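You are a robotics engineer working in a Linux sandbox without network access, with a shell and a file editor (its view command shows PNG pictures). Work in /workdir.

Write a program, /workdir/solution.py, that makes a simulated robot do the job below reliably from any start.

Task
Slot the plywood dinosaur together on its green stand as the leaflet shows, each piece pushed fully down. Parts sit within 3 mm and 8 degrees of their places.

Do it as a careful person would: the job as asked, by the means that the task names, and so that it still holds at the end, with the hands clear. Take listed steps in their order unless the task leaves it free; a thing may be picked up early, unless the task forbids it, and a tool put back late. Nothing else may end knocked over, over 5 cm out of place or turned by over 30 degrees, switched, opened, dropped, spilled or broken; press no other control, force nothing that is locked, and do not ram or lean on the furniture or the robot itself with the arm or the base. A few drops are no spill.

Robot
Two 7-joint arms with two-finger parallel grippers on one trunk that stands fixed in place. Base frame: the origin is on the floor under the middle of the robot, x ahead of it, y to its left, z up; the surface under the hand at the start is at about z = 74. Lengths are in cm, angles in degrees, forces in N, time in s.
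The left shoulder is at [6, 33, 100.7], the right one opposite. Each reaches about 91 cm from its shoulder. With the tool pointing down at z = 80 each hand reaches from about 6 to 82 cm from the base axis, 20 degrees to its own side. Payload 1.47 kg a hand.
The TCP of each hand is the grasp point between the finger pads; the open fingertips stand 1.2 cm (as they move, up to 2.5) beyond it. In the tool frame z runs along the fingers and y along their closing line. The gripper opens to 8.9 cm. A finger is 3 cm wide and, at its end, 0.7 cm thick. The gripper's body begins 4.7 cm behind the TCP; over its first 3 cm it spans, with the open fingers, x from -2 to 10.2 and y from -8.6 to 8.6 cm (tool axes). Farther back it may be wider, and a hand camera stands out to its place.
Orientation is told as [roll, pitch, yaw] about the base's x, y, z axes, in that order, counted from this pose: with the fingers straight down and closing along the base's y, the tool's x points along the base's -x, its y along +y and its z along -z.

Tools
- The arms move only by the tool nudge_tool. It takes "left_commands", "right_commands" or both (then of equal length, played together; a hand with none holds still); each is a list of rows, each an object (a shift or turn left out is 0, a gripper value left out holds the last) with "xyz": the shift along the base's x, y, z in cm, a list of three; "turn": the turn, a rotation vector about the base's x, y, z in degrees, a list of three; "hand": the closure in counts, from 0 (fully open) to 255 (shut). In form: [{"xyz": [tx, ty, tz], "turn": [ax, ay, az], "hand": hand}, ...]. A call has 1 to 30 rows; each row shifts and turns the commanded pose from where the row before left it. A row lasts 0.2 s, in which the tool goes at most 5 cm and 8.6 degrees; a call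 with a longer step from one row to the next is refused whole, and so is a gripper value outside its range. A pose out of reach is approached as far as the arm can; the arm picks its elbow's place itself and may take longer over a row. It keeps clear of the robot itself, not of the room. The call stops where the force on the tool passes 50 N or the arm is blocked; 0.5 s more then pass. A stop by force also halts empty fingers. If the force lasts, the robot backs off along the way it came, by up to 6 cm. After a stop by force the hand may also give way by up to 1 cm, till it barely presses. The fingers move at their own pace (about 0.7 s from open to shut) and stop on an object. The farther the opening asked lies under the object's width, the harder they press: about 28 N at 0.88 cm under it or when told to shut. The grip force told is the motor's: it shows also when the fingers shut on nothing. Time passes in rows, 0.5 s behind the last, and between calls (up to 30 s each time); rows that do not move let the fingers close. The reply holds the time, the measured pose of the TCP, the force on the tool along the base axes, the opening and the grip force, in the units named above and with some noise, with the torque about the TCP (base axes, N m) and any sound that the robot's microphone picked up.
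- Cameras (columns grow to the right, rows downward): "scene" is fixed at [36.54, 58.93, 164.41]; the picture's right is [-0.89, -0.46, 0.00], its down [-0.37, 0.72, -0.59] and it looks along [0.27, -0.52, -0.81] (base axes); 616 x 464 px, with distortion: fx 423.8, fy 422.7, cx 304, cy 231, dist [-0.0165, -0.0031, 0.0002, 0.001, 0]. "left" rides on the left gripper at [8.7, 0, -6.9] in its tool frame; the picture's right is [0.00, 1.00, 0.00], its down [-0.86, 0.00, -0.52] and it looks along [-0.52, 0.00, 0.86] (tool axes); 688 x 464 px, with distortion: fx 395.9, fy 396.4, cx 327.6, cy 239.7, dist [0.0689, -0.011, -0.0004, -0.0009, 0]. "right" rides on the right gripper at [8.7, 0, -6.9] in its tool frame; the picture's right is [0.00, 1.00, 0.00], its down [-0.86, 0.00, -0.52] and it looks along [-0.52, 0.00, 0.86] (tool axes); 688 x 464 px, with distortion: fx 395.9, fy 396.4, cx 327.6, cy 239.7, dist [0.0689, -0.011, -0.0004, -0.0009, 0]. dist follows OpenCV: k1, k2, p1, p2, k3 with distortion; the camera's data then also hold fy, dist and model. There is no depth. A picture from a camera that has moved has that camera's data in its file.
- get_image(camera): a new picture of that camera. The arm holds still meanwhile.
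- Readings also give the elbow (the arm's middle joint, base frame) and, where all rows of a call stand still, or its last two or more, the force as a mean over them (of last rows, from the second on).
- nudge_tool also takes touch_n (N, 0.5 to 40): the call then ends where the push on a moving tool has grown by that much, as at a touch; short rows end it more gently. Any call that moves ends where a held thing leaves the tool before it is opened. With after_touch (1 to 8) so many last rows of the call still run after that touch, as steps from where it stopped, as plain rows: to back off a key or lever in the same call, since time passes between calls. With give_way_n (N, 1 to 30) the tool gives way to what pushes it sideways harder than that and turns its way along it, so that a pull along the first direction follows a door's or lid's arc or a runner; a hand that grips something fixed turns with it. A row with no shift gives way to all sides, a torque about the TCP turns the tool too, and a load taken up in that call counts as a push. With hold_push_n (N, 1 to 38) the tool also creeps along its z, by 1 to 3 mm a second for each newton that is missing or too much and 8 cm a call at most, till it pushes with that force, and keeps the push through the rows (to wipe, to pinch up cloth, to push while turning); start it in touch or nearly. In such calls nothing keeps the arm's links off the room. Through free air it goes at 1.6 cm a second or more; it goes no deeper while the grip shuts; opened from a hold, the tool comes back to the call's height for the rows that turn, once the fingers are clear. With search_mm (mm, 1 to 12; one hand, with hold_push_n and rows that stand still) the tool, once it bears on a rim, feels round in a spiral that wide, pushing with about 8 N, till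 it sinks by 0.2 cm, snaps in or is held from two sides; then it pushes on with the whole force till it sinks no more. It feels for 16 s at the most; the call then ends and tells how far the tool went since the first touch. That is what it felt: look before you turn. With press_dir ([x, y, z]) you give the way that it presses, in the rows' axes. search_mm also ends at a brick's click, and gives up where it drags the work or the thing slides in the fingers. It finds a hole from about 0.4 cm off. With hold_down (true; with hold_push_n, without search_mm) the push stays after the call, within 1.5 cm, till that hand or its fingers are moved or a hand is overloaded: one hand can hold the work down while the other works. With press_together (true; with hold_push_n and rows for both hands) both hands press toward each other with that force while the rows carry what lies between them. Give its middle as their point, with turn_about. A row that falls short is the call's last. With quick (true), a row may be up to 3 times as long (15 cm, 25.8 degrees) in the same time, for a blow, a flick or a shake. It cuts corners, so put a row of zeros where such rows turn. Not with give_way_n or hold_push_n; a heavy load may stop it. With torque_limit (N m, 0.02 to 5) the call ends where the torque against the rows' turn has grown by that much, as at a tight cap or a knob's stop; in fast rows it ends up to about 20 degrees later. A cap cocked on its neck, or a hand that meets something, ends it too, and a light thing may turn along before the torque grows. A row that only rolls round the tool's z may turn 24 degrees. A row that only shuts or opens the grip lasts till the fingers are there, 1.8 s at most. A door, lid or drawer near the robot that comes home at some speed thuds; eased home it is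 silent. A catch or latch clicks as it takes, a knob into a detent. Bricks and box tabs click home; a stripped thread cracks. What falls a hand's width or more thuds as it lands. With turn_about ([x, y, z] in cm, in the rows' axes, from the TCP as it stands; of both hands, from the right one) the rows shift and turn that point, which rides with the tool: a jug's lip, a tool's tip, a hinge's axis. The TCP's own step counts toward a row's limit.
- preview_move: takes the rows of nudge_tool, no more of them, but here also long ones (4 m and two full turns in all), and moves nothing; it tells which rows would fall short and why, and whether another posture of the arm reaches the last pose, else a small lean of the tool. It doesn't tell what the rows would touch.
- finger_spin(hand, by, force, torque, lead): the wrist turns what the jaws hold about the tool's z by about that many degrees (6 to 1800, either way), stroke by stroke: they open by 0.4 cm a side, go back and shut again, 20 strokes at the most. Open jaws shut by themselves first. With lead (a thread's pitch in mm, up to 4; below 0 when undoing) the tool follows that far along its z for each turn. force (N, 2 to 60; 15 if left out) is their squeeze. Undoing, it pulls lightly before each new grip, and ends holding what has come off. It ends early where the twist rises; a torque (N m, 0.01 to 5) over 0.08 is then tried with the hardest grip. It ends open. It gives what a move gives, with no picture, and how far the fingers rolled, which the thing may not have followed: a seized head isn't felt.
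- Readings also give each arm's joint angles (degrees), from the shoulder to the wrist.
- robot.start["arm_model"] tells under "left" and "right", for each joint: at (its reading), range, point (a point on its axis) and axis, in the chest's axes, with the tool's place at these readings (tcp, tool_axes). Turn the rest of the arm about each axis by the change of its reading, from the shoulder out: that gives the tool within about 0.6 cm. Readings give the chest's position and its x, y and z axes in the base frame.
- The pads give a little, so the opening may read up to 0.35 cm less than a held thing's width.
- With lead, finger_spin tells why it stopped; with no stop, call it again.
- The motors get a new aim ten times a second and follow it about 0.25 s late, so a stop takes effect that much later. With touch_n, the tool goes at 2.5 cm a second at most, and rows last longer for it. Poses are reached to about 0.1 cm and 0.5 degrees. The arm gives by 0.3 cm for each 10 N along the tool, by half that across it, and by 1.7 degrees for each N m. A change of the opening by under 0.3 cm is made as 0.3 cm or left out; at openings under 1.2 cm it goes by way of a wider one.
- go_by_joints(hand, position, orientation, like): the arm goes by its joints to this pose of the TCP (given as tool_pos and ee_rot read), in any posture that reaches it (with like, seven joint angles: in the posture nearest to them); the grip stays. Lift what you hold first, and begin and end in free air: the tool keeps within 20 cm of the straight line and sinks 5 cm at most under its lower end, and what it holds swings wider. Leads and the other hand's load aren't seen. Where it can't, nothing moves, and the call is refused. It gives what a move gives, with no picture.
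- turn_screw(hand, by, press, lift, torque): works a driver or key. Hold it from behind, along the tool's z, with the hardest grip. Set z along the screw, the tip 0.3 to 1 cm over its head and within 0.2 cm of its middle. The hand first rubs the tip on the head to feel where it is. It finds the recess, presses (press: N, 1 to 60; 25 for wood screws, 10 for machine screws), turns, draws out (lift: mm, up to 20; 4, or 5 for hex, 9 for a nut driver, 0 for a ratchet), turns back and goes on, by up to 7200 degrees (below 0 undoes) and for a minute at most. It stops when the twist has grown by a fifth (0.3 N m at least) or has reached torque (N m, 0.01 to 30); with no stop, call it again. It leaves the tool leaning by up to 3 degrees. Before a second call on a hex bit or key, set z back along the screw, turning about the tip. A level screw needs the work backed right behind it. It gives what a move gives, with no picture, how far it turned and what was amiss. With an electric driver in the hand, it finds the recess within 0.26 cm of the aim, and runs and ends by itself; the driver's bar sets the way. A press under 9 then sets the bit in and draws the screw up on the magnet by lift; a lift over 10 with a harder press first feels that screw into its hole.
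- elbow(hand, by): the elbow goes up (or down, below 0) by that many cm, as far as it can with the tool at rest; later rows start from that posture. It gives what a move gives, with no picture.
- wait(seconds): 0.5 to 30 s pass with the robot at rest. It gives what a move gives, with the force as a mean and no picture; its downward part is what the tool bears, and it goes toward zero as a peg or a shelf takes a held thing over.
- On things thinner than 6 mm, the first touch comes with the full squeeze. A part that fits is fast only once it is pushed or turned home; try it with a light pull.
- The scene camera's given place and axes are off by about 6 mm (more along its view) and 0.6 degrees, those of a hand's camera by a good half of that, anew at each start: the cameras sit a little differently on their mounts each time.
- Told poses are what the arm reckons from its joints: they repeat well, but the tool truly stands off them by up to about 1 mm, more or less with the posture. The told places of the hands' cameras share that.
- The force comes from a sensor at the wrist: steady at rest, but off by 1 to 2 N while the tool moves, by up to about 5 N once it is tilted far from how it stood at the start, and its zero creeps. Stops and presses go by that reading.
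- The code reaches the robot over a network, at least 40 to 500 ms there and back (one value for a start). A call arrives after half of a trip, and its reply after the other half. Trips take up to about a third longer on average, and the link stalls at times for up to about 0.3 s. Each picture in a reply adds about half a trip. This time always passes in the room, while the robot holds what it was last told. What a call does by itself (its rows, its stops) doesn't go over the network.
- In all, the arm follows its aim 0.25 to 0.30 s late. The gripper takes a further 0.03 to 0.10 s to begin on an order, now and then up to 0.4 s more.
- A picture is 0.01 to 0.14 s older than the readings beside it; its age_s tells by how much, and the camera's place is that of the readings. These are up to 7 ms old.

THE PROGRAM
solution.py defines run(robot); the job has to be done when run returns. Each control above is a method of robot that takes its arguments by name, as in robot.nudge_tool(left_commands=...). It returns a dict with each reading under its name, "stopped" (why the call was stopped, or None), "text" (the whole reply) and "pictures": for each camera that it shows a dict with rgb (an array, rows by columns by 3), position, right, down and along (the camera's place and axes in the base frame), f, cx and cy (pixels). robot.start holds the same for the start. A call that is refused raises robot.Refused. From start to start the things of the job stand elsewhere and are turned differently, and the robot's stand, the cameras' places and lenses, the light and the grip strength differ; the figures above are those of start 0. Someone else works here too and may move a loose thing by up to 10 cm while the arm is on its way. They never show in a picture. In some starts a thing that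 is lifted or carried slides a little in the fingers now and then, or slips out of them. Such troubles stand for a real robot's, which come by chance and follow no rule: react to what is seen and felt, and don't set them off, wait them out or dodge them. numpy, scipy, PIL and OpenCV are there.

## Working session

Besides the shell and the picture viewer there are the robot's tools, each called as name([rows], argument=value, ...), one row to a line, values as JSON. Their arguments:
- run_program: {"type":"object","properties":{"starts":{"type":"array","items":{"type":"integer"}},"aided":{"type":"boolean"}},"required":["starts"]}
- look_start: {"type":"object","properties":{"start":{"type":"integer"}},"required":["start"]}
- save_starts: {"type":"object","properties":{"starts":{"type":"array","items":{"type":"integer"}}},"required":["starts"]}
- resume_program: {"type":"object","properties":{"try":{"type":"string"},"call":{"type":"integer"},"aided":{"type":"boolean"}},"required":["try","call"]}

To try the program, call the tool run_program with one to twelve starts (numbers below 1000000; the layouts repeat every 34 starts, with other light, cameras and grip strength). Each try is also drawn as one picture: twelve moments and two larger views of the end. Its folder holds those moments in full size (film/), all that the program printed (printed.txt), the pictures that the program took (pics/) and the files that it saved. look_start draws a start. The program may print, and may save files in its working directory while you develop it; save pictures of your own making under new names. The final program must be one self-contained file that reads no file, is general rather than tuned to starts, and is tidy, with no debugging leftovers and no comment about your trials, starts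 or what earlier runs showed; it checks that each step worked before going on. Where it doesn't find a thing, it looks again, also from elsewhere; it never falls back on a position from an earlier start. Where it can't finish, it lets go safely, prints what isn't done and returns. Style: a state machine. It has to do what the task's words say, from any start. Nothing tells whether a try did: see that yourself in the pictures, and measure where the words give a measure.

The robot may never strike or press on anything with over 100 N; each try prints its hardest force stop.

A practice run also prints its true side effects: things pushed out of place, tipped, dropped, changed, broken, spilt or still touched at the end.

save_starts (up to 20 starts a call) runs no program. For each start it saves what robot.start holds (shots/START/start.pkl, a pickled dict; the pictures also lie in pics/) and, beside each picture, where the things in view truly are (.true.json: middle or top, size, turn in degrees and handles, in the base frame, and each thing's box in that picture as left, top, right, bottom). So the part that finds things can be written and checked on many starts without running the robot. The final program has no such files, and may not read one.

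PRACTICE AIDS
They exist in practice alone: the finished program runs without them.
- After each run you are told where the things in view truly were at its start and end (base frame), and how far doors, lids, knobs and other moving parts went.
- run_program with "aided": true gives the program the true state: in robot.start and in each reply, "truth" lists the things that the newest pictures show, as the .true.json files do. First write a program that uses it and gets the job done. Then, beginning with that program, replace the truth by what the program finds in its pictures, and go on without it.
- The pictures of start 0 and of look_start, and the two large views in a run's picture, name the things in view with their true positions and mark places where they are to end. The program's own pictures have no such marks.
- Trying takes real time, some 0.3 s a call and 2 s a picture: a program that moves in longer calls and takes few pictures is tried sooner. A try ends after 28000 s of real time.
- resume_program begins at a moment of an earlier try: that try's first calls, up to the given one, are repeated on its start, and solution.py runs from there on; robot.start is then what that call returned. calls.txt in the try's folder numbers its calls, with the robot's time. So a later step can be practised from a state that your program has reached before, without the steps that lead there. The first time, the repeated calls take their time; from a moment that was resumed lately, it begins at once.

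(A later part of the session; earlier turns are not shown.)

run_program(starts=[12,22])

```text
start 12: the program ran to its end; ended at 18 s after 10 calls; force stops 0; side effects: none; picture: runs/009_start12/film.png
truly, at the start (base frame, cm): dinosaur stand middle [72.2, 14.5, 75.3], turned -98.0 degrees; dinosaur backbone middle [51.8, 17.0, 78.8], turned -98.0 degrees; front legs piece middle [70.1, 46.2, 82.1], turned -82.0 degrees; hind legs piece middle [67.5, -16.5, 82.2], turned -104.0 degrees; dinosaur rib middle [71.1, 39.2, 79.6], turned -82.0 degrees; dinosaur rib middle [69.7, 49.6, 80.3], turned -82.0 degrees; dinosaur rib middle [65.8, -23.3, 80.7], turned -104.0 degrees; dinosaur rib middle [69.1, -9.7, 80.5], turned -104.0 degrees; dinosaur rib middle [70.6, 42.7, 80.0], turned -82.0 degrees; dinosaur rib middle [65.0, -26.7, 79.1], turned -104.0 degrees; dinosaur rib middle [68.7, 56.6, 78.6], turned -82.0 degrees; dinosaur rib middle [68.3, -13.1, 78.1], turned -104.0 degrees; neck frill middle [66.6, -19.9, 79.0], turned -104.0 degrees; horns piece middle [69.1, 53.1, 78.8], turned -82.0 degrees; slotted parts block middle [69.9, 47.9, 75.1], turned -82.0 degrees
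truly, at the end (base frame, cm): dinosaur stand middle [72.2, 14.5, 75.3], turned -98.0 degrees; dinosaur backbone middle [51.8, 17.0, 78.8], turned -98.0 degrees; front legs piece middle [70.1, 46.2, 82.1], turned -82.0 degrees; hind legs piece middle [67.5, -16.5, 82.2], turned -104.0 degrees; dinosaur rib middle [71.1, 39.2, 79.6], turned -82.0 degrees; dinosaur rib middle [69.7, 49.6, 80.3], turned -82.0 degrees; dinosaur rib middle [65.8, -23.3, 80.7], turned -104.0 degrees; dinosaur rib middle [69.1, -9.7, 80.5], turned -104.0 degrees; dinosaur rib middle [70.6, 42.7, 80.0], turned -82.0 degrees; dinosaur rib middle [65.0, -26.7, 79.1], turned -104.0 degrees; dinosaur rib middle [68.7, 56.6, 78.6], turned -82.0 degrees; dinosaur rib middle [68.3, -13.1, 78.1], turned -104.0 degrees; neck frill middle [66.6, -19.9, 79.0], turned -104.0 degrees; horns piece middle [69.1, 53.1, 78.8], turned -82.0 degrees; slotted parts block middle [67.1, -18.2, 75.1], turned -104.0 degrees; slotted parts block middle [69.9, 47.9, 75.1], turned -82.0 degrees

start 22: the program ran to its end; ended at 18 s after 10 calls; force stops 0; side effects: none; picture: runs/009_start22/film.png
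truly, at the start (base frame, cm): dinosaur stand middle [70.1, 15.6, 75.3], turned 132.0 degrees; dinosaur backbone middle [46.1, 7.6, 78.8], turned -92.0 degrees; front legs piece middle [63.1, 44.9, 82.1], turned -104.0 degrees; hind legs piece middle [71.9, -13.8, 82.2], turned -99.0 degrees; dinosaur rib middle [61.4, 38.1, 79.6], turned -104.0 degrees; dinosaur rib middle [64.0, 48.3, 80.3], turned -104.0 degrees; dinosaur rib middle [70.8, -20.7, 80.7], turned -99.0 degrees; dinosaur rib middle [73.0, -6.9, 80.5], turned -99.0 degrees; dinosaur rib middle [62.3, 41.5, 80.0], turned -104.0 degrees; dinosaur rib middle [70.3, -24.2, 79.1], turned -99.0 degrees; dinosaur rib middle [65.7, 55.1, 78.6], turned -104.0 degrees; dinosaur rib middle [72.4, -10.3, 78.1], turned -99.0 degrees; neck frill middle [71.3, -17.3, 79.0], turned -99.0 degrees; horns piece middle [64.8, 51.7, 78.8], turned -104.0 degrees; grooved batten middle [46.1, 7.5, 75.1], turned -92.0 degrees; slotted parts block middle [71.6, -15.5, 75.1], turned -99.0 degrees
truly, at the end (base frame, cm): dinosaur stand middle [70.1, 15.6, 75.3], turned 132.0 degrees; dinosaur backbone middle [46.1, 7.6, 78.8], turned -92.0 degrees; front legs piece middle [63.1, 44.9, 82.1], turned -104.0 degrees; hind legs piece middle [71.9, -13.8, 82.2], turned -99.0 degrees; dinosaur rib middle [61.4, 38.1, 79.6], turned -104.0 degrees; dinosaur rib middle [64.0, 48.3, 80.3], turned -104.0 degrees; dinosaur rib middle [70.8, -20.7, 80.7], turned -99.0 degrees; dinosaur rib middle [73.0, -6.9, 80.5], turned -99.0 degrees; dinosaur rib middle [62.3, 41.5, 80.0], turned -104.0 degrees; dinosaur rib middle [70.3, -24.2, 79.1], turned -99.0 degrees; dinosaur rib middle [65.7, 55.1, 78.6], turned -104.0 degrees; dinosaur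 rib middle [72.4, -10.3, 78.1], turned -99.0 degrees; neck frill middle [71.3, -17.3, 79.0], turned -99.0 degrees; horns piece middle [64.8, 51.7, 78.8], turned -104.0 degrees; slotted parts block middle [63.6, 46.6, 75.1], turned -104.0 degrees; slotted parts block middle [71.6, -15.5, 75.1], turned -99.0 degrees
```

```bash
cd /workdir && ls -la . src dev runs && wc -l src/*.py && cat src/00_head.py src/10_geometry.py src/20_parts.py
```

```text
.:
total 76
drwxr-xr-x  9 agent agent  4096 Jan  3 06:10 .
drwxr-xr-x 22 root  root   4096 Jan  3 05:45 ..
drwxr-xr-x  2 agent agent  4096 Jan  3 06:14 dev
drwxr-xr-x  2 agent agent  4096 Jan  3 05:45 pics
drwxr-xr-x 10 agent agent  4096 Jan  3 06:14 runs
drwxr-xr-x 36 agent agent  4096 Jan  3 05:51 shots
-rw-r--r--  1 agent agent 37978 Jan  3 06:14 solution.py
drwxr-xr-x  2 agent agent  4096 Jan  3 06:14 src
drwxr-xr-x  3 agent agent  4096 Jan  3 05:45 start0
drwxr-xr-x  2 agent agent  4096 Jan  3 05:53 view

dev:
total 96
drwxr-xr-x 2 agent agent 4096 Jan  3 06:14 .
drwxr-xr-x 9 agent agent 4096 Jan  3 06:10 ..
-rw-r--r-- 1 agent agent 1622 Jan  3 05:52 base.py
-rw-r--r-- 1 agent agent 1237 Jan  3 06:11 cal1.py
-rw-r--r-- 1 agent agent 5316 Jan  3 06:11 cal2.py
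-rw-r--r-- 1 agent agent 3821 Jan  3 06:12 cal3.py
-rw-r--r-- 1 agent agent 2098 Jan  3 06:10 chk.py
-rw-r--r-- 1 agent agent  802 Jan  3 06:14 chk2.py
-rw-r--r-- 1 agent agent  364 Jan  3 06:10 colors.py
-rw-r--r-- 1 agent agent  565 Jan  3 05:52 ex1.py
-rw-r--r-- 1 agent agent 2014 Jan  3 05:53 ex2.py
-rw-r--r-- 1 agent agent 2992 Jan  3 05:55 ex3.py
-rw-r--r-- 1 agent agent 2940 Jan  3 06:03 ex4.py
-rw-r--r-- 1 agent agent  802 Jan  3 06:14 ex5.py
-rw-r--r-- 1 agent agent 1415 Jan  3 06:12 fs.py
-rw-r--r-- 1 agent agent  325 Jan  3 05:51 l2.py
-rw-r--r-- 1 agent agent 1110 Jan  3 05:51 layouts.py
-rw-r--r-- 1 agent agent 1118 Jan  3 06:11 lib.py
-rw-r--r-- 1 agent agent  845 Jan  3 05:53 mont.py
-rw-r--r-- 1 agent agent  440 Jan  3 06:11 mount30.pkl
-rw-r--r-- 1 agent agent 1054 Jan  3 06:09 r2.py
-rw-r--r-- 1 agent agent 1844 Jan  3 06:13 reach.py
-rw-r--r-- 1 agent agent 1847 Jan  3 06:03 rect.py

runs:
total 40
drwxr-xr-x 10 agent agent 4096 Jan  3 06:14 .
drwxr-xr-x  9 agent agent 4096 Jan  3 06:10 ..
drwxr-xr-x  3 agent agent 4096 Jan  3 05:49 002_start1
drwxr-xr-x  4 agent agent 4096 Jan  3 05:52 004_start0
drwxr-xr-x  4 agent agent 4096 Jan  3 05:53 005_start0
drwxr-xr-x  4 agent agent 4096 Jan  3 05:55 006_start30
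drwxr-xr-x  4 agent agent 4096 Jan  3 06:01 007_start30
drwxr-xr-x  4 agent agent 4096 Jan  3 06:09 008_start30
drwxr-xr-x  4 agent agent 4096 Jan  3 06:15 009_start12
drwxr-xr-x  4 agent agent 4096 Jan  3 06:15 009_start22

src:
total 60
drwxr-xr-x 2 agent agent 4096 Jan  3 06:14 .
drwxr-xr-x 9 agent agent 4096 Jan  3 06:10 ..
-rw-r--r-- 1 agent agent  177 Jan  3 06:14 00_head.py
-rw-r--r-- 1 agent agent 6396 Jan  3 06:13 10_geometry.py
-rw-r--r-- 1 agent agent 8673 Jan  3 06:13 20_parts.py
-rw-r--r-- 1 agent agent 8236 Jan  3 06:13 30_vision.py
-rw-r--r-- 1 agent agent 6893 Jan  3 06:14 40_arm.py
-rw-r--r-- 1 agent agent 6801 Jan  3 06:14 50_scene.py
   10 src/00_head.py
  171 src/10_geometry.py
  179 src/20_parts.py
  163 src/30_vision.py
  149 src/40_arm.py
  131 src/50_scene.py
  803 total
"""Slots the plywood dinosaur together on its green stand."""

import itertools
import math

import cv2
import numpy as np
from scipy.spatial.transform import Rotation, Slerp


# ---------------------------------------------------------------- poses (4 x 4, cm and degrees)

def pose(xyz=(0, 0, 0), rot=None):
    T = np.eye(4)
    T[:3, 3] = xyz
    if rot is not None:
        T[:3, :3] = rot
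    return T


def shift(x=0.0, y=0.0, z=0.0):
    return pose((x, y, z))


def turn(axis, degrees):
    c, s = math.cos(math.radians(degrees)), math.sin(math.radians(degrees))
    i, j = {"x": (1, 2), "y": (2, 0), "z": (0, 1)}[axis]
    T = np.eye(4)
    T[i, i], T[i, j], T[j, i], T[j, j] = c, -s, s, c
    return T


def inverse(T):
    return pose(-T[:3, :3].T @ T[:3, 3], T[:3, :3].T)


def apply(T, points):
    return np.asarray(points) @ T[:3, :3].T + T[:3, 3]


def rot_matrix(vector):
    return cv2.Rodrigues(np.asarray(vector, float))[0]


def rot_vector(matrix):
    return Rotation.from_matrix(matrix).as_rotvec()


def gap(A, B):
    """Distance and angle between two poses."""
    angle = np.linalg.norm(rot_vector(A[:3, :3].T @ B[:3, :3]))
    return np.linalg.norm(A[:3, 3] - B[:3, 3]), math.degrees(angle)


def bearing(vector):
    return math.degrees(math.atan2(vector[1], vector[0]))


def wrap(degrees):
    return (degrees + 180) % 360 - 180


# ---------------------------------------------------------------- shapes

class Shape:
    """An outline in x and y (with holes, if more loops follow), drawn out from z0 to z1."""

    CELL = 0.04
    BORDER = 3.0

    def __init__(self, loops, z0, z1, colour, spacing=0.3):
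        self.loops = [self._wound(np.array(loop, float), outer=i == 0) for i, loop in enumerate(loops)]
        self.colour = colour
        self.low = np.append(self.loops[0].min(0), z0)
        self.high = np.append(self.loops[0].max(0), z1)
        self.middle = (self.low + self.high) / 2
        self._map_distances()
        self._sample_edges(spacing)

    @staticmethod
    def _wound(loop, outer):
        ahead = np.roll(loop, -1, 0)
        anticlockwise = np.sum(loop[:, 0] * ahead[:, 1] - loop[:, 1] * ahead[:, 0]) > 0
        return loop if anticlockwise == outer else loop[::-1]

    def _map_distances(self):
        self.corner = self.low[:2] - self.BORDER
        size = np.ceil((self.high[:2] + self.BORDER - self.corner) / self.CELL).astype(int)
        solid = np.zeros(size[::-1], np.uint8)
        cv2.fillPoly(solid, [np.round((loop - self.corner) / self.CELL * 16).astype(np.int32)
                             for loop in self.loops], 1, shift=4)
        outside = cv2.distanceTransform(1 - solid, cv2.DIST_L2, 5)
        inside = cv2.distanceTransform(solid, cv2.DIST_L2, 5)
        self.distances = (outside - inside + solid) * self.CELL

    def _sample_edges(self, spacing):
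        """Points on all edges, with the edge's direction and the normals of its two faces."""
        rows = []
        z0, z1 = self.low[2], self.high[2]
        for loop in self.loops:
            sides = np.roll(loop, -1, 0) - loop
            lengths = np.linalg.norm(sides, axis=1)
            along = sides / lengths[:, None]
            out = along[:, ::-1] * (1, -1)
            for i, corner in enumerate(loop):
                count = int(lengths[i] / spacing + 0.25)
                for k in range(count):
                    point = corner + sides[i] * (k + 0.5) / count
                    rows += [[*point, z, *along[i], 0, 0, 0, side, *out[i], 0] for z, side in ((z0, -1), (z1, 1))]
                if along[i] @ out[i - 1] < -1e-6:
                    count = max(2, int((z1 - z0) / spacing))
                    rows += [[*corner, z0 + (z1 - z0) * (k + 1) / (count + 1), 0, 0, 1, *out[i - 1], 0, *out[i], 0]
                             for k in range(count)]
        self.points, self.tangents, self.normals_a, self.normals_b = np.split(np.array(rows), 4, axis=1)
        self.sharp = np.sum(self.normals_a * self.normals_b, 1) < 0.6

    def outline_distance(self, points):
        """Distance from the outline in x and y; below zero inside."""
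        cell = np.rint((points[..., :2] - self.corner) / self.CELL).astype(int)
        rows, columns = self.distances.shape
        return self.distances[np.clip(cell[..., 1], 0, rows - 1), np.clip(cell[..., 0], 0, columns - 1)]

    def distance(self, points):
        """About the distance from the solid; it counts up to BORDER at least."""
        beyond = np.abs(points - self.middle) - (self.high - self.middle)
        return np.maximum(self.outline_distance(points), beyond.max(-1))

    def inner_points(self, spacing, margin):
        """A grid of points in the middle plane, at least margin inside the outline."""
        half = np.floor((self.high - self.middle)[:2] / spacing)
        x, y = np.meshgrid(*(np.arange(-n, n + 1) * spacing for n in half))
        grid = np.stack([x.ravel(), y.ravel(), np.zeros(x.size)], 1) + self.middle
        return grid[self.outline_distance(grid) < -margin]

    def hides(self, points, eye, margin):
        """Which lines of sight from the points to the eye run through the solid, grown by margin."""
        ray = eye - points
        ray[np.abs(ray) < 1e-9] = 1e-9
        a, b = (self.low - margin - points) / ray, (self.high + margin - points) / ray
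        enter = np.maximum(np.minimum(a, b).max(1), 0)
        leave = np.minimum(np.maximum(a, b).min(1), 1)
        hidden = enter < leave
        steps = enter[hidden, None] + (leave - enter)[hidden, None] * np.linspace(0, 1, 20)
        probes = points[hidden, None] + steps[..., None] * ray[hidden, None]
        hidden[hidden] = (self.outline_distance(probes) < margin).any(1)
        return hidden


class Link:
    """One pose in a chain of poses. A fit may change it by about sigma (three cm, three degrees)."""

    def __init__(self, T, sigma=(0,) * 6):
        self.reset(T, sigma)

    def reset(self, T, sigma):
        self.base = self.T = T
        self.sigma = np.array(sigma, float) * ((1,) * 3 + (math.radians(1),) * 3)
        self.change = np.zeros(6)

    def step(self, step):
        self.change = self.change + step
        by = self.change * self.sigma
        self.T = self.base @ pose(by[:3], rot_matrix(by[3:]))


def chained(chain):
    T = np.eye(4)
    for link in chain:
        T = T @ link.T
    return T


class Body:
    """A shape at the end of a chain of links."""

    def __init__(self, shape, *chain):
        self.shape, self.chain = shape, chain

    @property
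    def T(self):
        return chained(self.chain)


def arc(centre, radii, start, end, count):
    angles = np.radians(np.linspace(start, end, count))
    return list(np.stack([np.cos(angles), np.sin(angles)], 1) * radii + centre)


def mirrored(half):
    return [(x, y) for x, y in half] + [(-x, y) for x, y in half[::-1] if x > 1e-6]


# ---------------------------------------------------------------- the kit
# A piece's own frame has x across it, y up from its lowest edge and z through the ply.
# The stand's frame has x toward the tail and z up from the table.

PLY = 0.6
SLOT = 0.31
CHAMFER = 0.15
UPRIGHT = turn("x", 90)
CROSSWISE = turn("z", 90) @ UPRIGHT
FLIP = turn("y", 180)

# Hue (degrees), its tolerance, and the least and the most saturation.
COLOURS = {
    "wood": (33, 7, 0.36, 0.68), "stand": (105, 17, 0.42, 0.8), "grey": (0, 360, -1, 0.2),
    "red": (0, 7, 0.6, 1), "orange": (20, 6, 0.75, 1), "yellow": (44, 6, 0.7, 1),
    "green": (120, 16, 0.42, 1), "teal": (172, 18, 0.4, 1), "blue": (220, 14, 0.35, 1),
    "purple": (277, 22, 0.35, 1), "pink": (341, 10, 0.45, 0.85), "brown": (20, 6, 0.45, 0.78),
    "white": (0, 360, -1, 0.3),
}

# The backbone's twelve slots from the head to the tail, and the height of each one's end.
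STATIONS = ["horns", "frill", "red rib", "front legs", "orange rib", "yellow rib", "green rib", "teal rib",
            "hind legs", "blue rib", "purple rib", "pink rib"]
STATION_X = dict(zip(STATIONS, 2.8 * (np.arange(12) - 5.5)))
STATION_SEAT = dict(zip(STATIONS, (2.54, 3.16, 3.94, 4.46, 5.17, 5.69, 5.52, 5.36, 4.56, 3.76, 2.4, 1.3)))
BACKBONE_ON_STAND = shift(0.4, 0, 9.04)
GROOVES = 3.5 * (np.arange(6) - 2.5)
GROOVE_FLOOR = 0.8

LEAFLET = ["front legs", "hind legs", "backbone", "orange rib", "red rib", "teal rib", "green rib", "yellow rib",
           "pink rib", "purple rib", "blue rib", "horns", "frill"]

# Height, end of the slot, and the outer and inner ellipse (half width, half height, height of the middle).
RIBS = {
    "red": (9.6, 4.98, (4.0, 5.24, 2.75), (2.6, 2.77, 0.73)),
    "orange": (10.96, 6.19, (5.0, 5.95, 3.4), (3.62, 3.79, 0.88)),
    "yellow": (11.81, 6.96, (5.7, 6.35, 3.84), (4.3, 4.44, 1.03)),
    "green": (11.35, 6.58, (5.4, 6.12, 3.63), (4.0, 4.04, 1.02)),
    "teal": (10.42, 5.71, (4.7, 5.68, 3.13), (3.33, 3.39, 0.8)),
    "blue": (8.71, 4.19, (3.5, 4.78, 2.31), (2.15, 2.23, 0.46)),
    "purple": (7.72, 3.4, (2.8, 4.25, 1.87), (1.43, 1.52, 0.39)),
    "pink": (6.64, 2.69, (2.2, 3.55, 1.48), (0.82, 1.08, 0.23)),
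}


def slot_side(seat, mouth):
    """Half of a slot on a piece's middle line, from its end to its mouth."""
    return [(0, seat), (SLOT, seat), (SLOT, mouth + math.copysign(CHAMFER, seat - mouth)), (SLOT + CHAMFER, mouth)]


def rib_outline(height, seat, outer, inner):
    def flank(ellipse, top_x):
        a, b, middle = ellipse
        return arc((0, middle), (a, b), -math.degrees(math.asin(middle / b)),
                   math.degrees(math.acos(top_x / a)), int(3 + 2.5 * b))
    arch = flank(inner, SLOT + CHAMFER)
    knob = arc((0, height - 0.7), (0.7, 0.7), 17, 90, 4)
    return mirrored(slot_side(seat, arch[-1][1]) + arch[-2::-1] + flank(outer, 1.08) + knob)


def legs_outline(height, foot, shoulder):
    leg = [(-1.9, 9.4), (-1.2, 6.9), (-1, 3.2), (-1, CHAMFER), (CHAMFER - 1, 0), (1 - CHAMFER, 0), (1, CHAMFER),
           (1, 3.2), (1.4, 7.07)]
    belly = [(0, 9.1), (foot / 2 - 0.95, 9.18)]
    return mirrored(belly + [(foot + x, y) for x, y in leg] + shoulder + slot_side(height - 1.8, height)[::-1])


def frill_outline():
    half = slot_side(2.0, 0) + arc((0, 3.43), (4.03, 4.25), -54, -22, 3)
    for angle, lobe in zip((0, 30, 60), arc((0, 3.43), (4.06, 4.25), 0, 60, 3)):
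        half += arc(lobe, (0.83, 0.83), angle - 100, angle + 100, 8)
    return mirrored(half + arc((0, 7.68), (0.83, 0.83), -10, 90, 4))


def horns_outline():
    return mirrored(slot_side(1.8, 0) + [(1.7, 0), (2, 0.3), (2, 3.8), (2.3, 6), (1.92, 7.82), (1.7, 8.1), (1.46, 8.1),
                                         (1.31, 7.82), (1.13, 6.2), (0.55, 4.8), (0, 4.8)])


def backbone_outline():
    back = [(-21.47, 0.6), (-21.27, 1.3), (-20.1, 2.76), (-20.1, 4.57), (-18.74, 3.59), (-16.04, 4.66), (-12.72, 5.21),
            (-9.24, 6.37), (-4.24, 7.55), (-1.63, 8.06), (6.11, 7.53), (9.82, 5.88), (13.26, 3.89), (16.24, 2.43),
            (20.05, 0.56)]
    belly = [(-21.47, 0.4), (-21, 0), (-17.05, 0), (-14.54, 0.49), (-11.74, 1.34), (-7.04, 2.41), (-1.56, 3.26),
             (5.26, 3), (9.54, 1.86), (13.04, 0.5), (15.8, 0), (20.05, 0)]

    def slotted(line, names, inward):
        points = [p for p in line if all(abs(p[0] - STATION_X[name]) > 0.55 for name in names)]
        for name in names:
            x, seat = STATION_X[name], STATION_SEAT[name]
            xs = x + np.array([-SLOT - CHAMFER, -SLOT, SLOT, SLOT + CHAMFER])
            mouth = list(zip(xs, np.interp(xs, *zip(*line)) + inward * CHAMFER * np.array([0, 1, 1, 0])))
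            at = sum(p[0] < x for p in points)
            points[at:at] = mouth[:2] + [(x - SLOT, seat), (x + SLOT, seat)] + mouth[2:]
        return points

    legs = [name for name in STATIONS if name.endswith("legs")]
    return slotted(back, [name for name in STATIONS if name not in legs], -1) + slotted(belly, legs, 1)[::-1]


def stand_shape():
    corners = [(13.8, 5.3), (-13.8, 5.3), (-13.8, -5.3), (13.8, -5.3)]
    outline = [p for i, corner in enumerate(corners) for p in arc(corner, (2.2, 2.2), 90 * i, 90 * i + 90, 7)]
    return Shape([outline], 0, 2.6, "stand")


def grooved_shape(width, length, grooves):
    top = [(x + side * 0.375, z) for x in grooves
           for side, z in ((-1, 2.2), (-1, GROOVE_FLOOR), (1, GROOVE_FLOOR), (1, 2.2))]
    outline = [(-width / 2, 0), (-width / 2, 2.2)] + top + [(width / 2, 2.2), (width / 2, 0)]
    return Shape([outline], -length / 2, length / 2, "wood", 0.5)


class Base(Body):
    """What pieces stand in: the stand, a slotted block or the grooved batten."""

    def __init__(self, name, shape, attitude, size, grooves=()):
        self.name, self.size, self.grooves = name, size, grooves
        self.link = Link(np.eye(4))
        self.found = False
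        super().__init__(shape, self.link, Link(attitude))

    def put(self, x, y, z, yaw, doubt):
        self.link.reset(shift(x, y, z) @ turn("z", yaw), (doubt, doubt, 0.05, 0.05, 0.05, 4 * doubt))

    @property
    def place(self):
        return self.link.T[0, 3], self.link.T[1, 3], bearing(self.link.T[:, 0])


class Piece(Body):
    """A plywood piece. Goal is its pose on the stand; it meets its slot `stroke` above that."""

    def __init__(self, name, outline, colour, goal, stroke, bite):
        super().__init__(Shape([outline], -PLY / 2, PLY / 2, colour))
        self.name, self.goal, self.stroke, self.bite = name, goal, stroke, bite
        self.turns = [np.eye(4)] if name == "backbone" else [np.eye(4), FLIP]
        self.holder = self.link = None

    def attach(self, holder, T, sigma):
        """From now on the piece goes with the holder, at about the pose T in the holder's frame."""
        self.holder, self.link = holder, Link(T, sigma)
        self.chain = (holder.link, self.link)


def make_bases():
    block = grooved_shape(21.5, 13, GROOVES)
    grooves = [shift(x, 0, GROOVE_FLOOR) @ CROSSWISE for x in GROOVES]
    return [Base("stand", stand_shape(), np.eye(4), (32, 15, 2.6)),
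            Base("batten", grooved_shape(5, 42, [0]), CROSSWISE, (42, 5, 2.2), [shift(z=GROOVE_FLOOR) @ UPRIGHT]),
            Base("block", block, UPRIGHT, (21.5, 13, 2.2), grooves),
            Base("block", block, UPRIGHT, (21.5, 13, 2.2), grooves)]


def make_pieces():
    def crossing(name, outline, colour, seat, stroke, bite):
        goal = BACKBONE_ON_STAND @ shift(STATION_X[name], 0, STATION_SEAT[name] - seat) @ CROSSWISE
        return Piece(name, outline, colour, goal, stroke, bite)

    front = legs_outline(14.7, 3.3, [(3.93, 12.1), (3.48, 13), (3.1, 13.7), (2.56, 14.2), (2.02, 14.55), (1.3, 14.7)])
    hind = legs_outline(14.8, 4.4, [(5.03, 12.3), (4.56, 13.1), (4.08, 13.8), (3.42, 14.3), (2.78, 14.65), (2.2, 14.8)])
    pieces = [crossing("front legs", front, "wood", 12.9, 2.0, 3.5),
              crossing("hind legs", hind, "wood", 13.0, 2.0, 3.5),
              Piece("backbone", backbone_outline(), "wood", BACKBONE_ON_STAND @ UPRIGHT, 4.0, 3.5),
              crossing("horns", horns_outline(), "white", 1.8, 4.2, 3.0),
              crossing("frill", frill_outline(), "brown", 2.0, 4.3, 3.0)]
    pieces += [crossing(f"{colour} rib", rib_outline(*rib), colour, rib[1], 4.2, 2.2) for colour, rib in RIBS.items()]
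    return sorted(pieces, key=lambda piece: LEAFLET.index(piece.name))
```

```bash
cd /workdir && cat src/30_vision.py src/40_arm.py src/50_scene.py
```

```text
# ---------------------------------------------------------------- fitting shapes to pictures

class View:
    """A picture, its camera's place, and the bodies that may stand in front of the lens."""

    def __init__(self, picture, chain, white, blinds=()):
        self.chain, self.blinds = chain, list(blinds)
        self.focal = np.array([picture["f"], picture.get("fy", picture["f"])])
        self.centre = np.array([picture["cx"], picture["cy"]])
        self.lens = np.array(picture.get("dist", np.zeros(5)), float)
        self.rgb = cv2.GaussianBlur(np.asarray(picture["rgb"], np.float32) / np.float32(white), (0, 0), 0.7)
        self.size = np.array(self.rgb.shape[1::-1])
        self.hsv = cv2.cvtColor(self.rgb, cv2.COLOR_RGB2HSV)
        self.masks = {}

    @property
    def T(self):
        return chained(self.chain)

    def mask(self, colour):
        """How well each pixel has that colour, from 0 to 1."""
        if colour not in self.masks:
            hue, tolerance, least, most = COLOURS[colour]
            h, s, v = cv2.split(self.hsv)
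            fits = np.clip(2 - np.abs(wrap(h - hue)) / tolerance, 0, 1)
            fits *= np.clip(1 + np.minimum(s - least, most - s) / 0.12, 0, 1)
            self.masks[colour] = fits * np.clip(v / 10 - 1, 0, 1)
        return self.masks[colour]

    def project(self, points):
        """Pixels of points of the base frame; far outside the picture for those not in view."""
        local = apply(inverse(self.T), points)
        depth = np.maximum(local[..., 2], 0.5)
        x, y = local[..., 0] / depth, local[..., 1] / depth
        k1, k2, p1, p2, k3 = self.lens
        r2 = np.minimum(x * x + y * y, 2)
        gain = 1 + r2 * (k1 + r2 * (k2 + r2 * k3))
        bent = np.stack([x * gain + 2 * p1 * x * y + p2 * (r2 + 2 * x * x),
                         y * gain + 2 * p2 * x * y + p1 * (r2 + 2 * y * y)], -1)
        return np.where(((r2 < 2) & (depth > 0.5))[..., None], bent * self.focal + self.centre, -1000)

    def shows(self, pixels, border=0):
        return ((pixels >= border) & (pixels <= self.size - 1 - border)).all(-1)

    @staticmethod
    def sample(image, pixels):
        return cv2.remap(image, pixels.astype(np.float32), None, cv2.INTER_LINEAR, borderMode=cv2.BORDER_REPLICATE)

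    def unhidden(self, points, bodies, margin=0.1):
        seen = np.ones(len(points), bool)
        eye = self.T[:3, 3]
        for body in [*bodies, *self.blinds]:
            back = inverse(body.T)
            seen[seen] = ~body.shape.hides(apply(back, points[seen]), apply(back, eye), margin)
        return seen


class Edges:
    """The edges of one body that one view should show, and the picture's edges near them."""

    def __init__(self, view, body, others, reach):
        self.view, self.body = view, body
        shape, T = body.shape, body.T
        eye = apply(inverse(T), view.T[:3, 3])
        sight = eye - shape.points
        far = np.linalg.norm(sight, axis=1)
        sight /= far[:, None]
        facing_a, facing_b = np.sum(sight * shape.normals_a, 1), np.sum(sight * shape.normals_b, 1)
        outline = (facing_a > 0) != (facing_b > 0)
        rim_pixels = facing_b * (shape.high[2] - shape.low[2]) * view.focal[0] / far
        blurred = (shape.tangents[:, 2] == 0) & (rim_pixels > 0.7) & (rim_pixels < 2.5)
        crease = (facing_a > 0) & (rim_pixels > 2.5) & shape.sharp
        keep = np.flatnonzero((outline | crease) & ~blurred & (np.abs(np.sum(sight * shape.tangents, 1)) < 0.97))
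        keep = keep[view.shows(view.project(apply(T, shape.points[keep])), 4)]
        lifted = shape.points[keep] + 0.03 * (shape.normals_a[keep] + shape.normals_b[keep])
        keep = keep[~shape.hides(lifted, eye, -0.025)]
        keep = keep[view.unhidden(apply(T, shape.points[keep]), [b for b in others if b is not body])]
        self.points, self.outline = shape.points[keep], outline[keep]
        self.count = len(keep)
        if self.count:
            self.pixels = view.project(apply(T, self.points))
            along = view.project(apply(T, self.points + 0.01 * shape.tangents[keep])) - self.pixels
            along /= np.linalg.norm(along, axis=1, keepdims=True)
            self.across = along[:, ::-1] * (1, -1)
            inward = -0.01 * (shape.normals_a[keep] + shape.normals_b[keep])
            inward = view.project(apply(T, self.points + inward)) - self.pixels
            self.across[np.sum(inward * self.across, 1) > 0] *= -1
            self._find_steps(along, int(reach) + 4)

    def _find_steps(self, along, reach):
        """Steps of colour on a line across each edge point: where they lie and how likely they are."""
        offsets = np.arange(-reach, reach + 1)
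        lines = self.pixels[:, None] + offsets[:, None] * self.across[:, None]
        rgb = sum(self.view.sample(self.view.rgb, lines + k * along[:, None]) for k in (-1.5, 0, 1.5)) / 3
        slope = np.linalg.norm(rgb[:, 2:] - rgb[:, :-2], axis=2)
        before, here, after = slope[:, :-2], slope[:, 1:-1], slope[:, 2:]
        peak = (here >= before) & (here > after)
        self.steps = offsets[2:-2] + peak * 0.5 * (after - before) / np.maximum(2 * here - before - after, 1e-6)
        contrast = here / (rgb[:, 2:-2].mean(2) + 30)
        match = self.view.sample(self.view.mask(self.body.shape.colour), lines)
        inside, outside = match[:, :-4], match[:, 4:]
        suits = np.where(self.outline[:, None], (0.05 + 0.95 * inside) * (1 - 0.6 * outside),
                         0.05 + 0.6 * np.minimum(inside, outside))
        self.likely = peak * np.clip((contrast - 0.04) / 0.16, 0, 1) * suits

    def moved(self, points):
        return np.sum((self.view.project(points) - self.pixels) * self.across, 1)

    def errors(self, spread):
        """For each point, the pixels to the edge that it most likely belongs to, and a weight."""
        to_steps = self.steps - self.moved(apply(self.body.T, self.points))[:, None]
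        votes = self.likely * np.exp(-0.5 * (to_steps / spread) ** 2)
        total = votes.sum(1)
        return np.sum(votes * to_steps, 1) / (total + 1e-9), total / (total + 0.15)

    def jacobian(self, free):
        points = apply(self.body.T, self.points)
        moved = self.moved(points)
        slope = np.stack([(self.moved(points + 1e-3 * axis) - moved) * 1e3 for axis in np.eye(3)], 1)
        columns = np.zeros((self.count, len(free), 6))
        for chain, sign in ((self.body.chain, 1), (self.view.chain, -1)):
            T = np.eye(4)
            for link in chain:
                axes = (T @ link.base)[:3, :3]
                T = T @ link.T
                if link in free:
                    twist = np.hstack([slope @ axes, np.cross(points - T[:3, 3], slope) @ axes])
                    columns[:, free.index(link)] += sign * twist * link.sigma
        return columns.reshape(self.count, -1)


def edges_in(shots, reach):
    found = [Edges(view, body, [*bodies, *others], reach) for view, bodies, others in shots for body in bodies]
    return [edges for edges in found if edges.count]


def fit(shots, free, reaches=(8, 4, 2)):
    """Moves the free links till the bodies' edges lie on those in the pictures.

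    Each shot is (view, bodies to fit, other bodies that may hide them).
    """
    for reach in reaches:
        found = edges_in(shots, reach)
        for spread in np.array([0.6, 0.5, 0.4, 0.35]) * reach:
            spread = max(spread, 0.8)
            normal = np.eye(6 * len(free))
            pull = -np.concatenate([link.change for link in free])
            for edges in found:
                errors, weights = edges.errors(spread)
                jacobian = edges.jacobian(free)
                weighted = jacobian.T * (weights / (1 + spread ** 2))
                normal += weighted @ jacobian
                pull += weighted @ errors
            for link, step in zip(free, np.linalg.solve(normal, pull).reshape(-1, 6)):
                link.step(step)


def agreement(shots):
    """The share of the bodies' outlines that the pictures show where they should be."""
    weights = [edges.errors(1.0)[1][edges.outline] for edges in edges_in(shots, 2)]
    return sum(np.sum(w > 0.4) for w in weights) / (sum(len(w) for w in weights) + 5)


# ---------------------------------------------------------------- the arms

DOWN = turn("y", 180)
TIP = 2.5
FULL_OPENING = 8.9
WRIST_BEHIND, WRIST_ASIDE, LONGEST_STRETCH = 24.7, 7.6, 63.3
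ROW_CM, ROW_DEGREES, ROWS_A_CALL = 4.0, 8.0, 30

# The hand: fingers as seen along the tool's x (from the pad's lower edge), the rest as seen along its y.
ALONG_X = pose(rot=[[0, 0, 1], [1, 0, 0], [0, 1, 0]])
FINGER = [Shape([[(0, 0), (0.72, 0), (0.72, -4), (0, -4)]], -1.6, 1.6, None),
          Shape([[(0.7, -1.3), (1.45, -1.3), (1.45, -4), (0.7, -4)]], -0.9, 0.9, None),
          Shape([[(0, -3.9), (1.7, -3.9), (3.5, -5.7), (4.4, -8), (4.4, -10), (0, -10)]], -1.9, 1.9, None, 0.5)]
PALM = [Shape([[(-2, -4.7), (2, -4.7), (4.5, -9), (4.5, -28), (-6.5, -28), (-6.5, -11), (-2, -7.7)]], -5, 5, None, 0.6),
        Shape([[(7, -7.5), (10.2, -5.6), (12, -8.7), (4, -17), (4, -12)]], -2, 2, None, 0.6)]


def finger_bodies(T, opening):
    tip = TIP - 5.5 + math.sqrt(5.5 ** 2 - (opening / 2 - 0.85) ** 2)
    return [Body(shape, Link(T @ turn("z", side) @ shift(0, opening / 2, tip) @ ALONG_X))
            for side in (0, 180) for shape in FINGER]


def hand_bodies(T, opening):
    return finger_bodies(T, opening) + [Body(shape, Link(T @ UPRIGHT)) for shape in PALM]


def camera_pose(picture):
    u, _, vt = np.linalg.svd(np.array([picture["right"], picture["down"], picture["along"]]).T)
    return pose(picture["position"], u @ vt)


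def colour_cast(rgb):
    """The colour that the camera gives to grey, from the table and the other pale things."""
    pixels = np.asarray(rgb, float)[::4, ::4].reshape(-1, 3) + 1
    cast = np.ones(3)
    for most in (0.3, 0.15):
        even = pixels / cast
        pale = pixels[(even.min(1) > (1 - most) * even.max(1)) & (even.max(1) > np.percentile(even.max(1), 25))]
        if len(pale) > 200:
            cast = np.median(pale / pale.mean(1, keepdims=True), 0)
    return cast


class Trouble(Exception):
    """A step did not go as it should."""


class Arm:
    """One arm with its gripper and camera."""

    def __init__(self, robot, side):
        self.robot, self.side = robot, side
        self.sign = 1 if side == "left" else -1
        start = robot.start
        chest = pose(start["chest position"], np.array(start["chest axes"]).T)
        self.shoulder = apply(chest, start["arm_model"][side]["point"][0])
        self.link = Link(np.eye(4))
        self._read(start)
        picture = start["pictures"][side]
        self.white = colour_cast(picture["rgb"])
        self.mounts = [inverse(self.T) @ camera_pose(picture)]
        self.mount = self.mounts[0]
        self.mount_error = Link(np.eye(4), (0.25,) * 6)

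    @property
    def T(self):
        return self.link.T

    def _read(self, reply):
        def value(name):
            return reply[f"{self.side}_{name}"]
        attitude = Rotation.from_euler("xyz", value("ee_rot"), degrees=True).as_matrix()
        self.link.reset(pose(value("tool_pos"), attitude) @ DOWN, (0,) * 6)
        self.force, self.torque = np.array(value("wrist_force")), np.array(value("wrist_torque"))
        self.opening, self.joints, self.elbow = value("grip_width"), value("joint angles"), value("elbow")
        self.stopped = reply["stopped"]

    # Seeing

    def look(self):
        picture = self.robot.get_image(camera=self.side)["pictures"][self.side]
        camera = camera_pose(picture)
        self.mounts.append(inverse(self.T) @ camera)
        mounts = np.array(self.mounts)
        self.mount = pose(mounts[:, :3, 3].mean(0), Rotation.from_matrix(mounts[:, :3, :3]).mean().as_matrix())
        self.link.reset(camera @ inverse(self.mount), (0,) * 6)
        return View(picture, (Link(camera, (0.04,) * 6), self.mount_error), self.white,
                    finger_bodies(self.T, self.opening))

    def sighting(self, point, distance, heading, tilt):
        """The tool pose at which the camera looks at the point. Tilt leans the tool away from the camera's side."""
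        T = turn("z", heading) @ turn("y", tilt) @ DOWN
        return shift(*(point - apply(T @ self.mount, (0, 0, distance)))) @ T

    # Reaching

    def stretch(self, T):
        """From the shoulder to the wrist (cm), and how far the last joint is off its middle (degrees)."""
        to_wrist = (0, 0, -WRIST_BEHIND) - apply(inverse(T), self.shoulder)
        return math.hypot(math.hypot(*to_wrist[:2]) - WRIST_ASIDE, to_wrist[2]), -bearing(to_wrist)

    def reaches(self, T):
        length, roll = self.stretch(T)
        return 25 < length < LONGEST_STRETCH and abs(roll) < 145

    def way_to(self, target, count):
        """Poses on the straight way to the target, turning the way round that the last joint allows."""
        def heading(T, roll):
            about = bearing(apply(T, (0, 0, -WRIST_BEHIND)) - self.shoulder) + 180 + roll
            level = T @ DOWN
            return about + wrap(bearing((level[0, 0] + level[1, 1], level[1, 0] - level[0, 1])) - about)
        first, last = heading(self.T, self.sign * self.joints[6]), heading(target, self.stretch(target)[1])
        start, end = (turn("z", -first) @ self.T)[:3, :3], (turn("z", -last) @ target)[:3, :3]
        swing = rot_vector(end @ start.T)
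        return [shift(*(self.T[:3, 3] + t * (target - self.T)[:3, 3])) @ turn("z", first + t * (last - first))
                @ pose(rot=rot_matrix(t * swing) @ start) for t in np.linspace(0, 1, count)]

    # Moving

    def nudge(self, rows, **options):
        self._read(self.robot.nudge_tool(**{f"{self.side}_commands": rows}, **options))
        return not self.stopped

    def move(self, *poses, step=ROW_CM, opening=None, **options):
        """Goes through the poses; False where a call was stopped."""
        poses = [self.T, *poses]
        gaps = np.array([gap(a, b) for a, b in zip(poses, poses[1:])]) / (step, ROW_DEGREES)
        marks = np.append(0, np.cumsum(gaps.max(1) + 1e-6))
        stops = np.linspace(0, marks[-1], math.ceil(marks[-1]) + 1)
        places = np.stack([np.interp(stops, marks, [T[axis, 3] for T in poses]) for axis in range(3)], 1)
        attitudes = Slerp(marks, Rotation.from_matrix([T[:3, :3] for T in poses]))(stops)
        turns = (attitudes[1:] * attitudes[:-1].inv()).as_rotvec(degrees=True)
        rows = [{"xyz": xyz.tolist(), "turn": by.tolist()} for xyz, by in zip(np.diff(places, axis=0), turns)]
        if opening is not None:
            rows[0]["hand"] = self._counts(opening)
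        return all(self.nudge(rows[i:i + ROWS_A_CALL], **options) for i in range(0, len(rows), ROWS_A_CALL))

    def rise(self, by, **options):
        return self.move(shift(z=by) @ self.T, **options)

    @staticmethod
    def _counts(opening):
        return round(float(np.interp(opening, (0, 0.4, 1.6, FULL_OPENING), (255, 240, 209, 0))))

    def set_opening(self, opening):
        return self.nudge([{"hand": self._counts(opening)}])


# ---------------------------------------------------------------- what is where

TABLE_Z = 74.0
MAP_CELL = 0.5
MAP_X, MAP_Y = np.arange(15, 105, MAP_CELL), np.arange(-70, 105, MAP_CELL)

# How far a piece may be off its nominal pose: along and about its own x, y and z.
IN_GROOVE = (0.4, 0.02, 0.05, 1.0, 0.3, 0.05)
IN_HAND = (0.1, 0.1, 0.03, 0.3, 0.3, 0.3)
IN_PLACE = (0.03, 0.05, 0.03, 0.3, 0.2, 0.2)


class TableMap:
    """The views' colours, laid onto a level plane."""

    def __init__(self, views, z):
        points = np.stack(np.broadcast_arrays(MAP_X[None], MAP_Y[:, None], z), -1)
        self.views = [(view, view.project(points)) for view in views]
        self.seen = []
        for view, pixels in self.views:
            seen = view.shows(pixels)
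            seen[seen] = view.unhidden(points[seen], [], 0.3)
            steepness = (view.T[2, 3] - z) / np.linalg.norm(view.T[:3, 3] - points, axis=-1)
            self.seen.append(seen * steepness ** 6)

    def share(self, *colours):
        total = sum(seen * view.sample(np.max([view.mask(colour) for colour in colours], 0), pixels)
                    for (view, pixels), seen in zip(self.views, self.seen))
        return (total / (sum(self.seen) + 0.01)).astype(np.float32)

    @staticmethod
    def matches(image, distance, radius, yaws, count):
        """Where an outline (given by its distance function) is best filled by the image and not overrun by it."""
        steps = np.arange(-round(radius / MAP_CELL), round(radius / MAP_CELL) + 1) * MAP_CELL
        around = np.stack(np.broadcast_arrays(steps[None], steps[:, None], 0.0), -1)
        scores = []
        for yaw in yaws:
            outside = distance(apply(turn("z", -yaw), around))
            inner, ring = outside < -0.1, (outside > 0.4) & (outside < 2.5)
            kernel = (inner / inner.sum() - ring / ring.sum()).astype(np.float32)
            scores.append(cv2.filter2D(image, -1, kernel, borderType=cv2.BORDER_CONSTANT))
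        best, which = np.max(scores, 0), np.argmax(scores, 0)
        for _ in range(count):
            row, column = np.unravel_index(best.argmax(), best.shape)
            if best[row, column] > 0.3:
                yield MAP_X[column], MAP_Y[row], yaws[which[row, column]]
            cv2.circle(best, (int(column), int(row)), round(2.5 / MAP_CELL), -1, -1)


class Scene:
    """The bases and the pieces, kept up to date from pictures."""

    def __init__(self):
        self.bases, self.pieces = make_bases(), make_pieces()
        self.stand = self.bases[0]
        self.backbone = next(piece for piece in self.pieces if piece.name == "backbone")

    def bodies(self, without=()):
        known = [base for base in self.bases if base.found] + [piece for piece in self.pieces if piece.holder]
        return [body for body in known if body not in without]

    def group(self, base):
        return [base] + [piece for piece in self.pieces if piece.holder is base]

    def shots(self, views, bodies):
        return [(view, bodies, self.bodies(without=bodies)) for view in views]

    def agreement(self, views, *bodies):
        return agreement(self.shots(views, bodies))

    def refit(self, views, base, reaches=(6, 3, 2)):
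        """Fits a base and its pieces anew, from near where they were. Tells how well they agree."""
        x, y, yaw = base.place
        base.put(x, y, TABLE_Z, yaw, doubt=0.5)
        group = self.group(base)
        fit(self.shots(views, group), [base.link], reaches)
        fit(self.shots(views, group), [body.link for body in group], (3, 2))
        return self.agreement(views, *group)

    def find_base(self, views, base):
        """Searches the whole table for a base, with the pieces that it is known to hold."""
        length, width, height = base.size
        colours = set(COLOURS) - {"grey", "white", "stand", "green"} if base.name == "block" else [base.shape.colour]
        image = TableMap(views, TABLE_Z + height).share(*colours)
        twins = [other for other in self.bases if other is not base and other.found and other.name == base.name]
        before, tried = base.place, []
        for x, y, yaw in TableMap.matches(image, lambda p: (np.abs(p[..., :2]) - (length / 2, width / 2)).max(-1),
                                          math.hypot(length, width) / 2 + 3, np.arange(0, 180, 3), 4):
            if any(math.dist((x, y), twin.place[:2]) < width - 2 for twin in twins):
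                continue
            for end in (0, 180):
                base.put(x, y, TABLE_Z, yaw + end, doubt=1)
                fit(self.shots(views, self.group(base)), [base.link], (10, 6, 3, 2))
                if base is not self.stand or self.head_mark_lead(views) > 0:
                    tried.append((self.agreement(views, *self.group(base)), base.place))
        score, (x, y, yaw) = max(tried + [(0.35, before)])
        base.put(x, y, TABLE_Z, yaw, doubt=0.5)
        base.found = base.found or score > 0.35
        return score > 0.35

    def head_mark_lead(self, views):
        """How much more white print the stand shows at its head end than at its tail end."""
        patch = np.stack(np.broadcast_arrays(np.arange(8.5, 15, 0.1)[None], np.arange(-1.5, 1.5, 0.1)[:, None], 2.6), -1)
        print_at = {0: [0], 180: [0]}
        for view, end in itertools.product(views, print_at):
            points = apply(self.stand.T @ turn("z", end), patch).reshape(-1, 3)
            pixels = view.project(points)
            seen = view.shows(pixels) & view.unhidden(points, self.bodies(without=[self.stand]), 0.3)
            if seen.mean() > 0.3:
                print_at[end].append(1 - view.sample(view.mask("stand"), pixels[None, seen]).mean())
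        return max(print_at[180]) - max(print_at[0])

    def find_stored(self, views, pieces):
        """Finds in which groove each of the pieces stands."""
        options = []
        for piece, base in itertools.product(pieces, self.bases):
            if base.found and (piece is self.backbone) == (base.name == "batten"):
                for (slot, groove), way in itertools.product(enumerate(base.grooves), [np.eye(4), FLIP][:3 - len(piece.turns)]):
                    trial = Body(piece.shape, base.link, Link(groove @ way, IN_GROOVE))
                    shots = self.shots(views, [trial])
                    fit(shots, [trial.chain[1]], (5, 2))
                    options.append((agreement(shots), piece, base, slot, groove @ way, trial.chain[1].change))
        taken = set()
        for score, piece, base, slot, T, change in sorted(options, key=lambda option: -option[0]):
            if score > 0.3 and not {piece, (base, slot)} & taken:
                taken |= {piece, (base, slot)}
                piece.attach(base, T, IN_GROOVE)
                piece.link.step(change)
        return options
```

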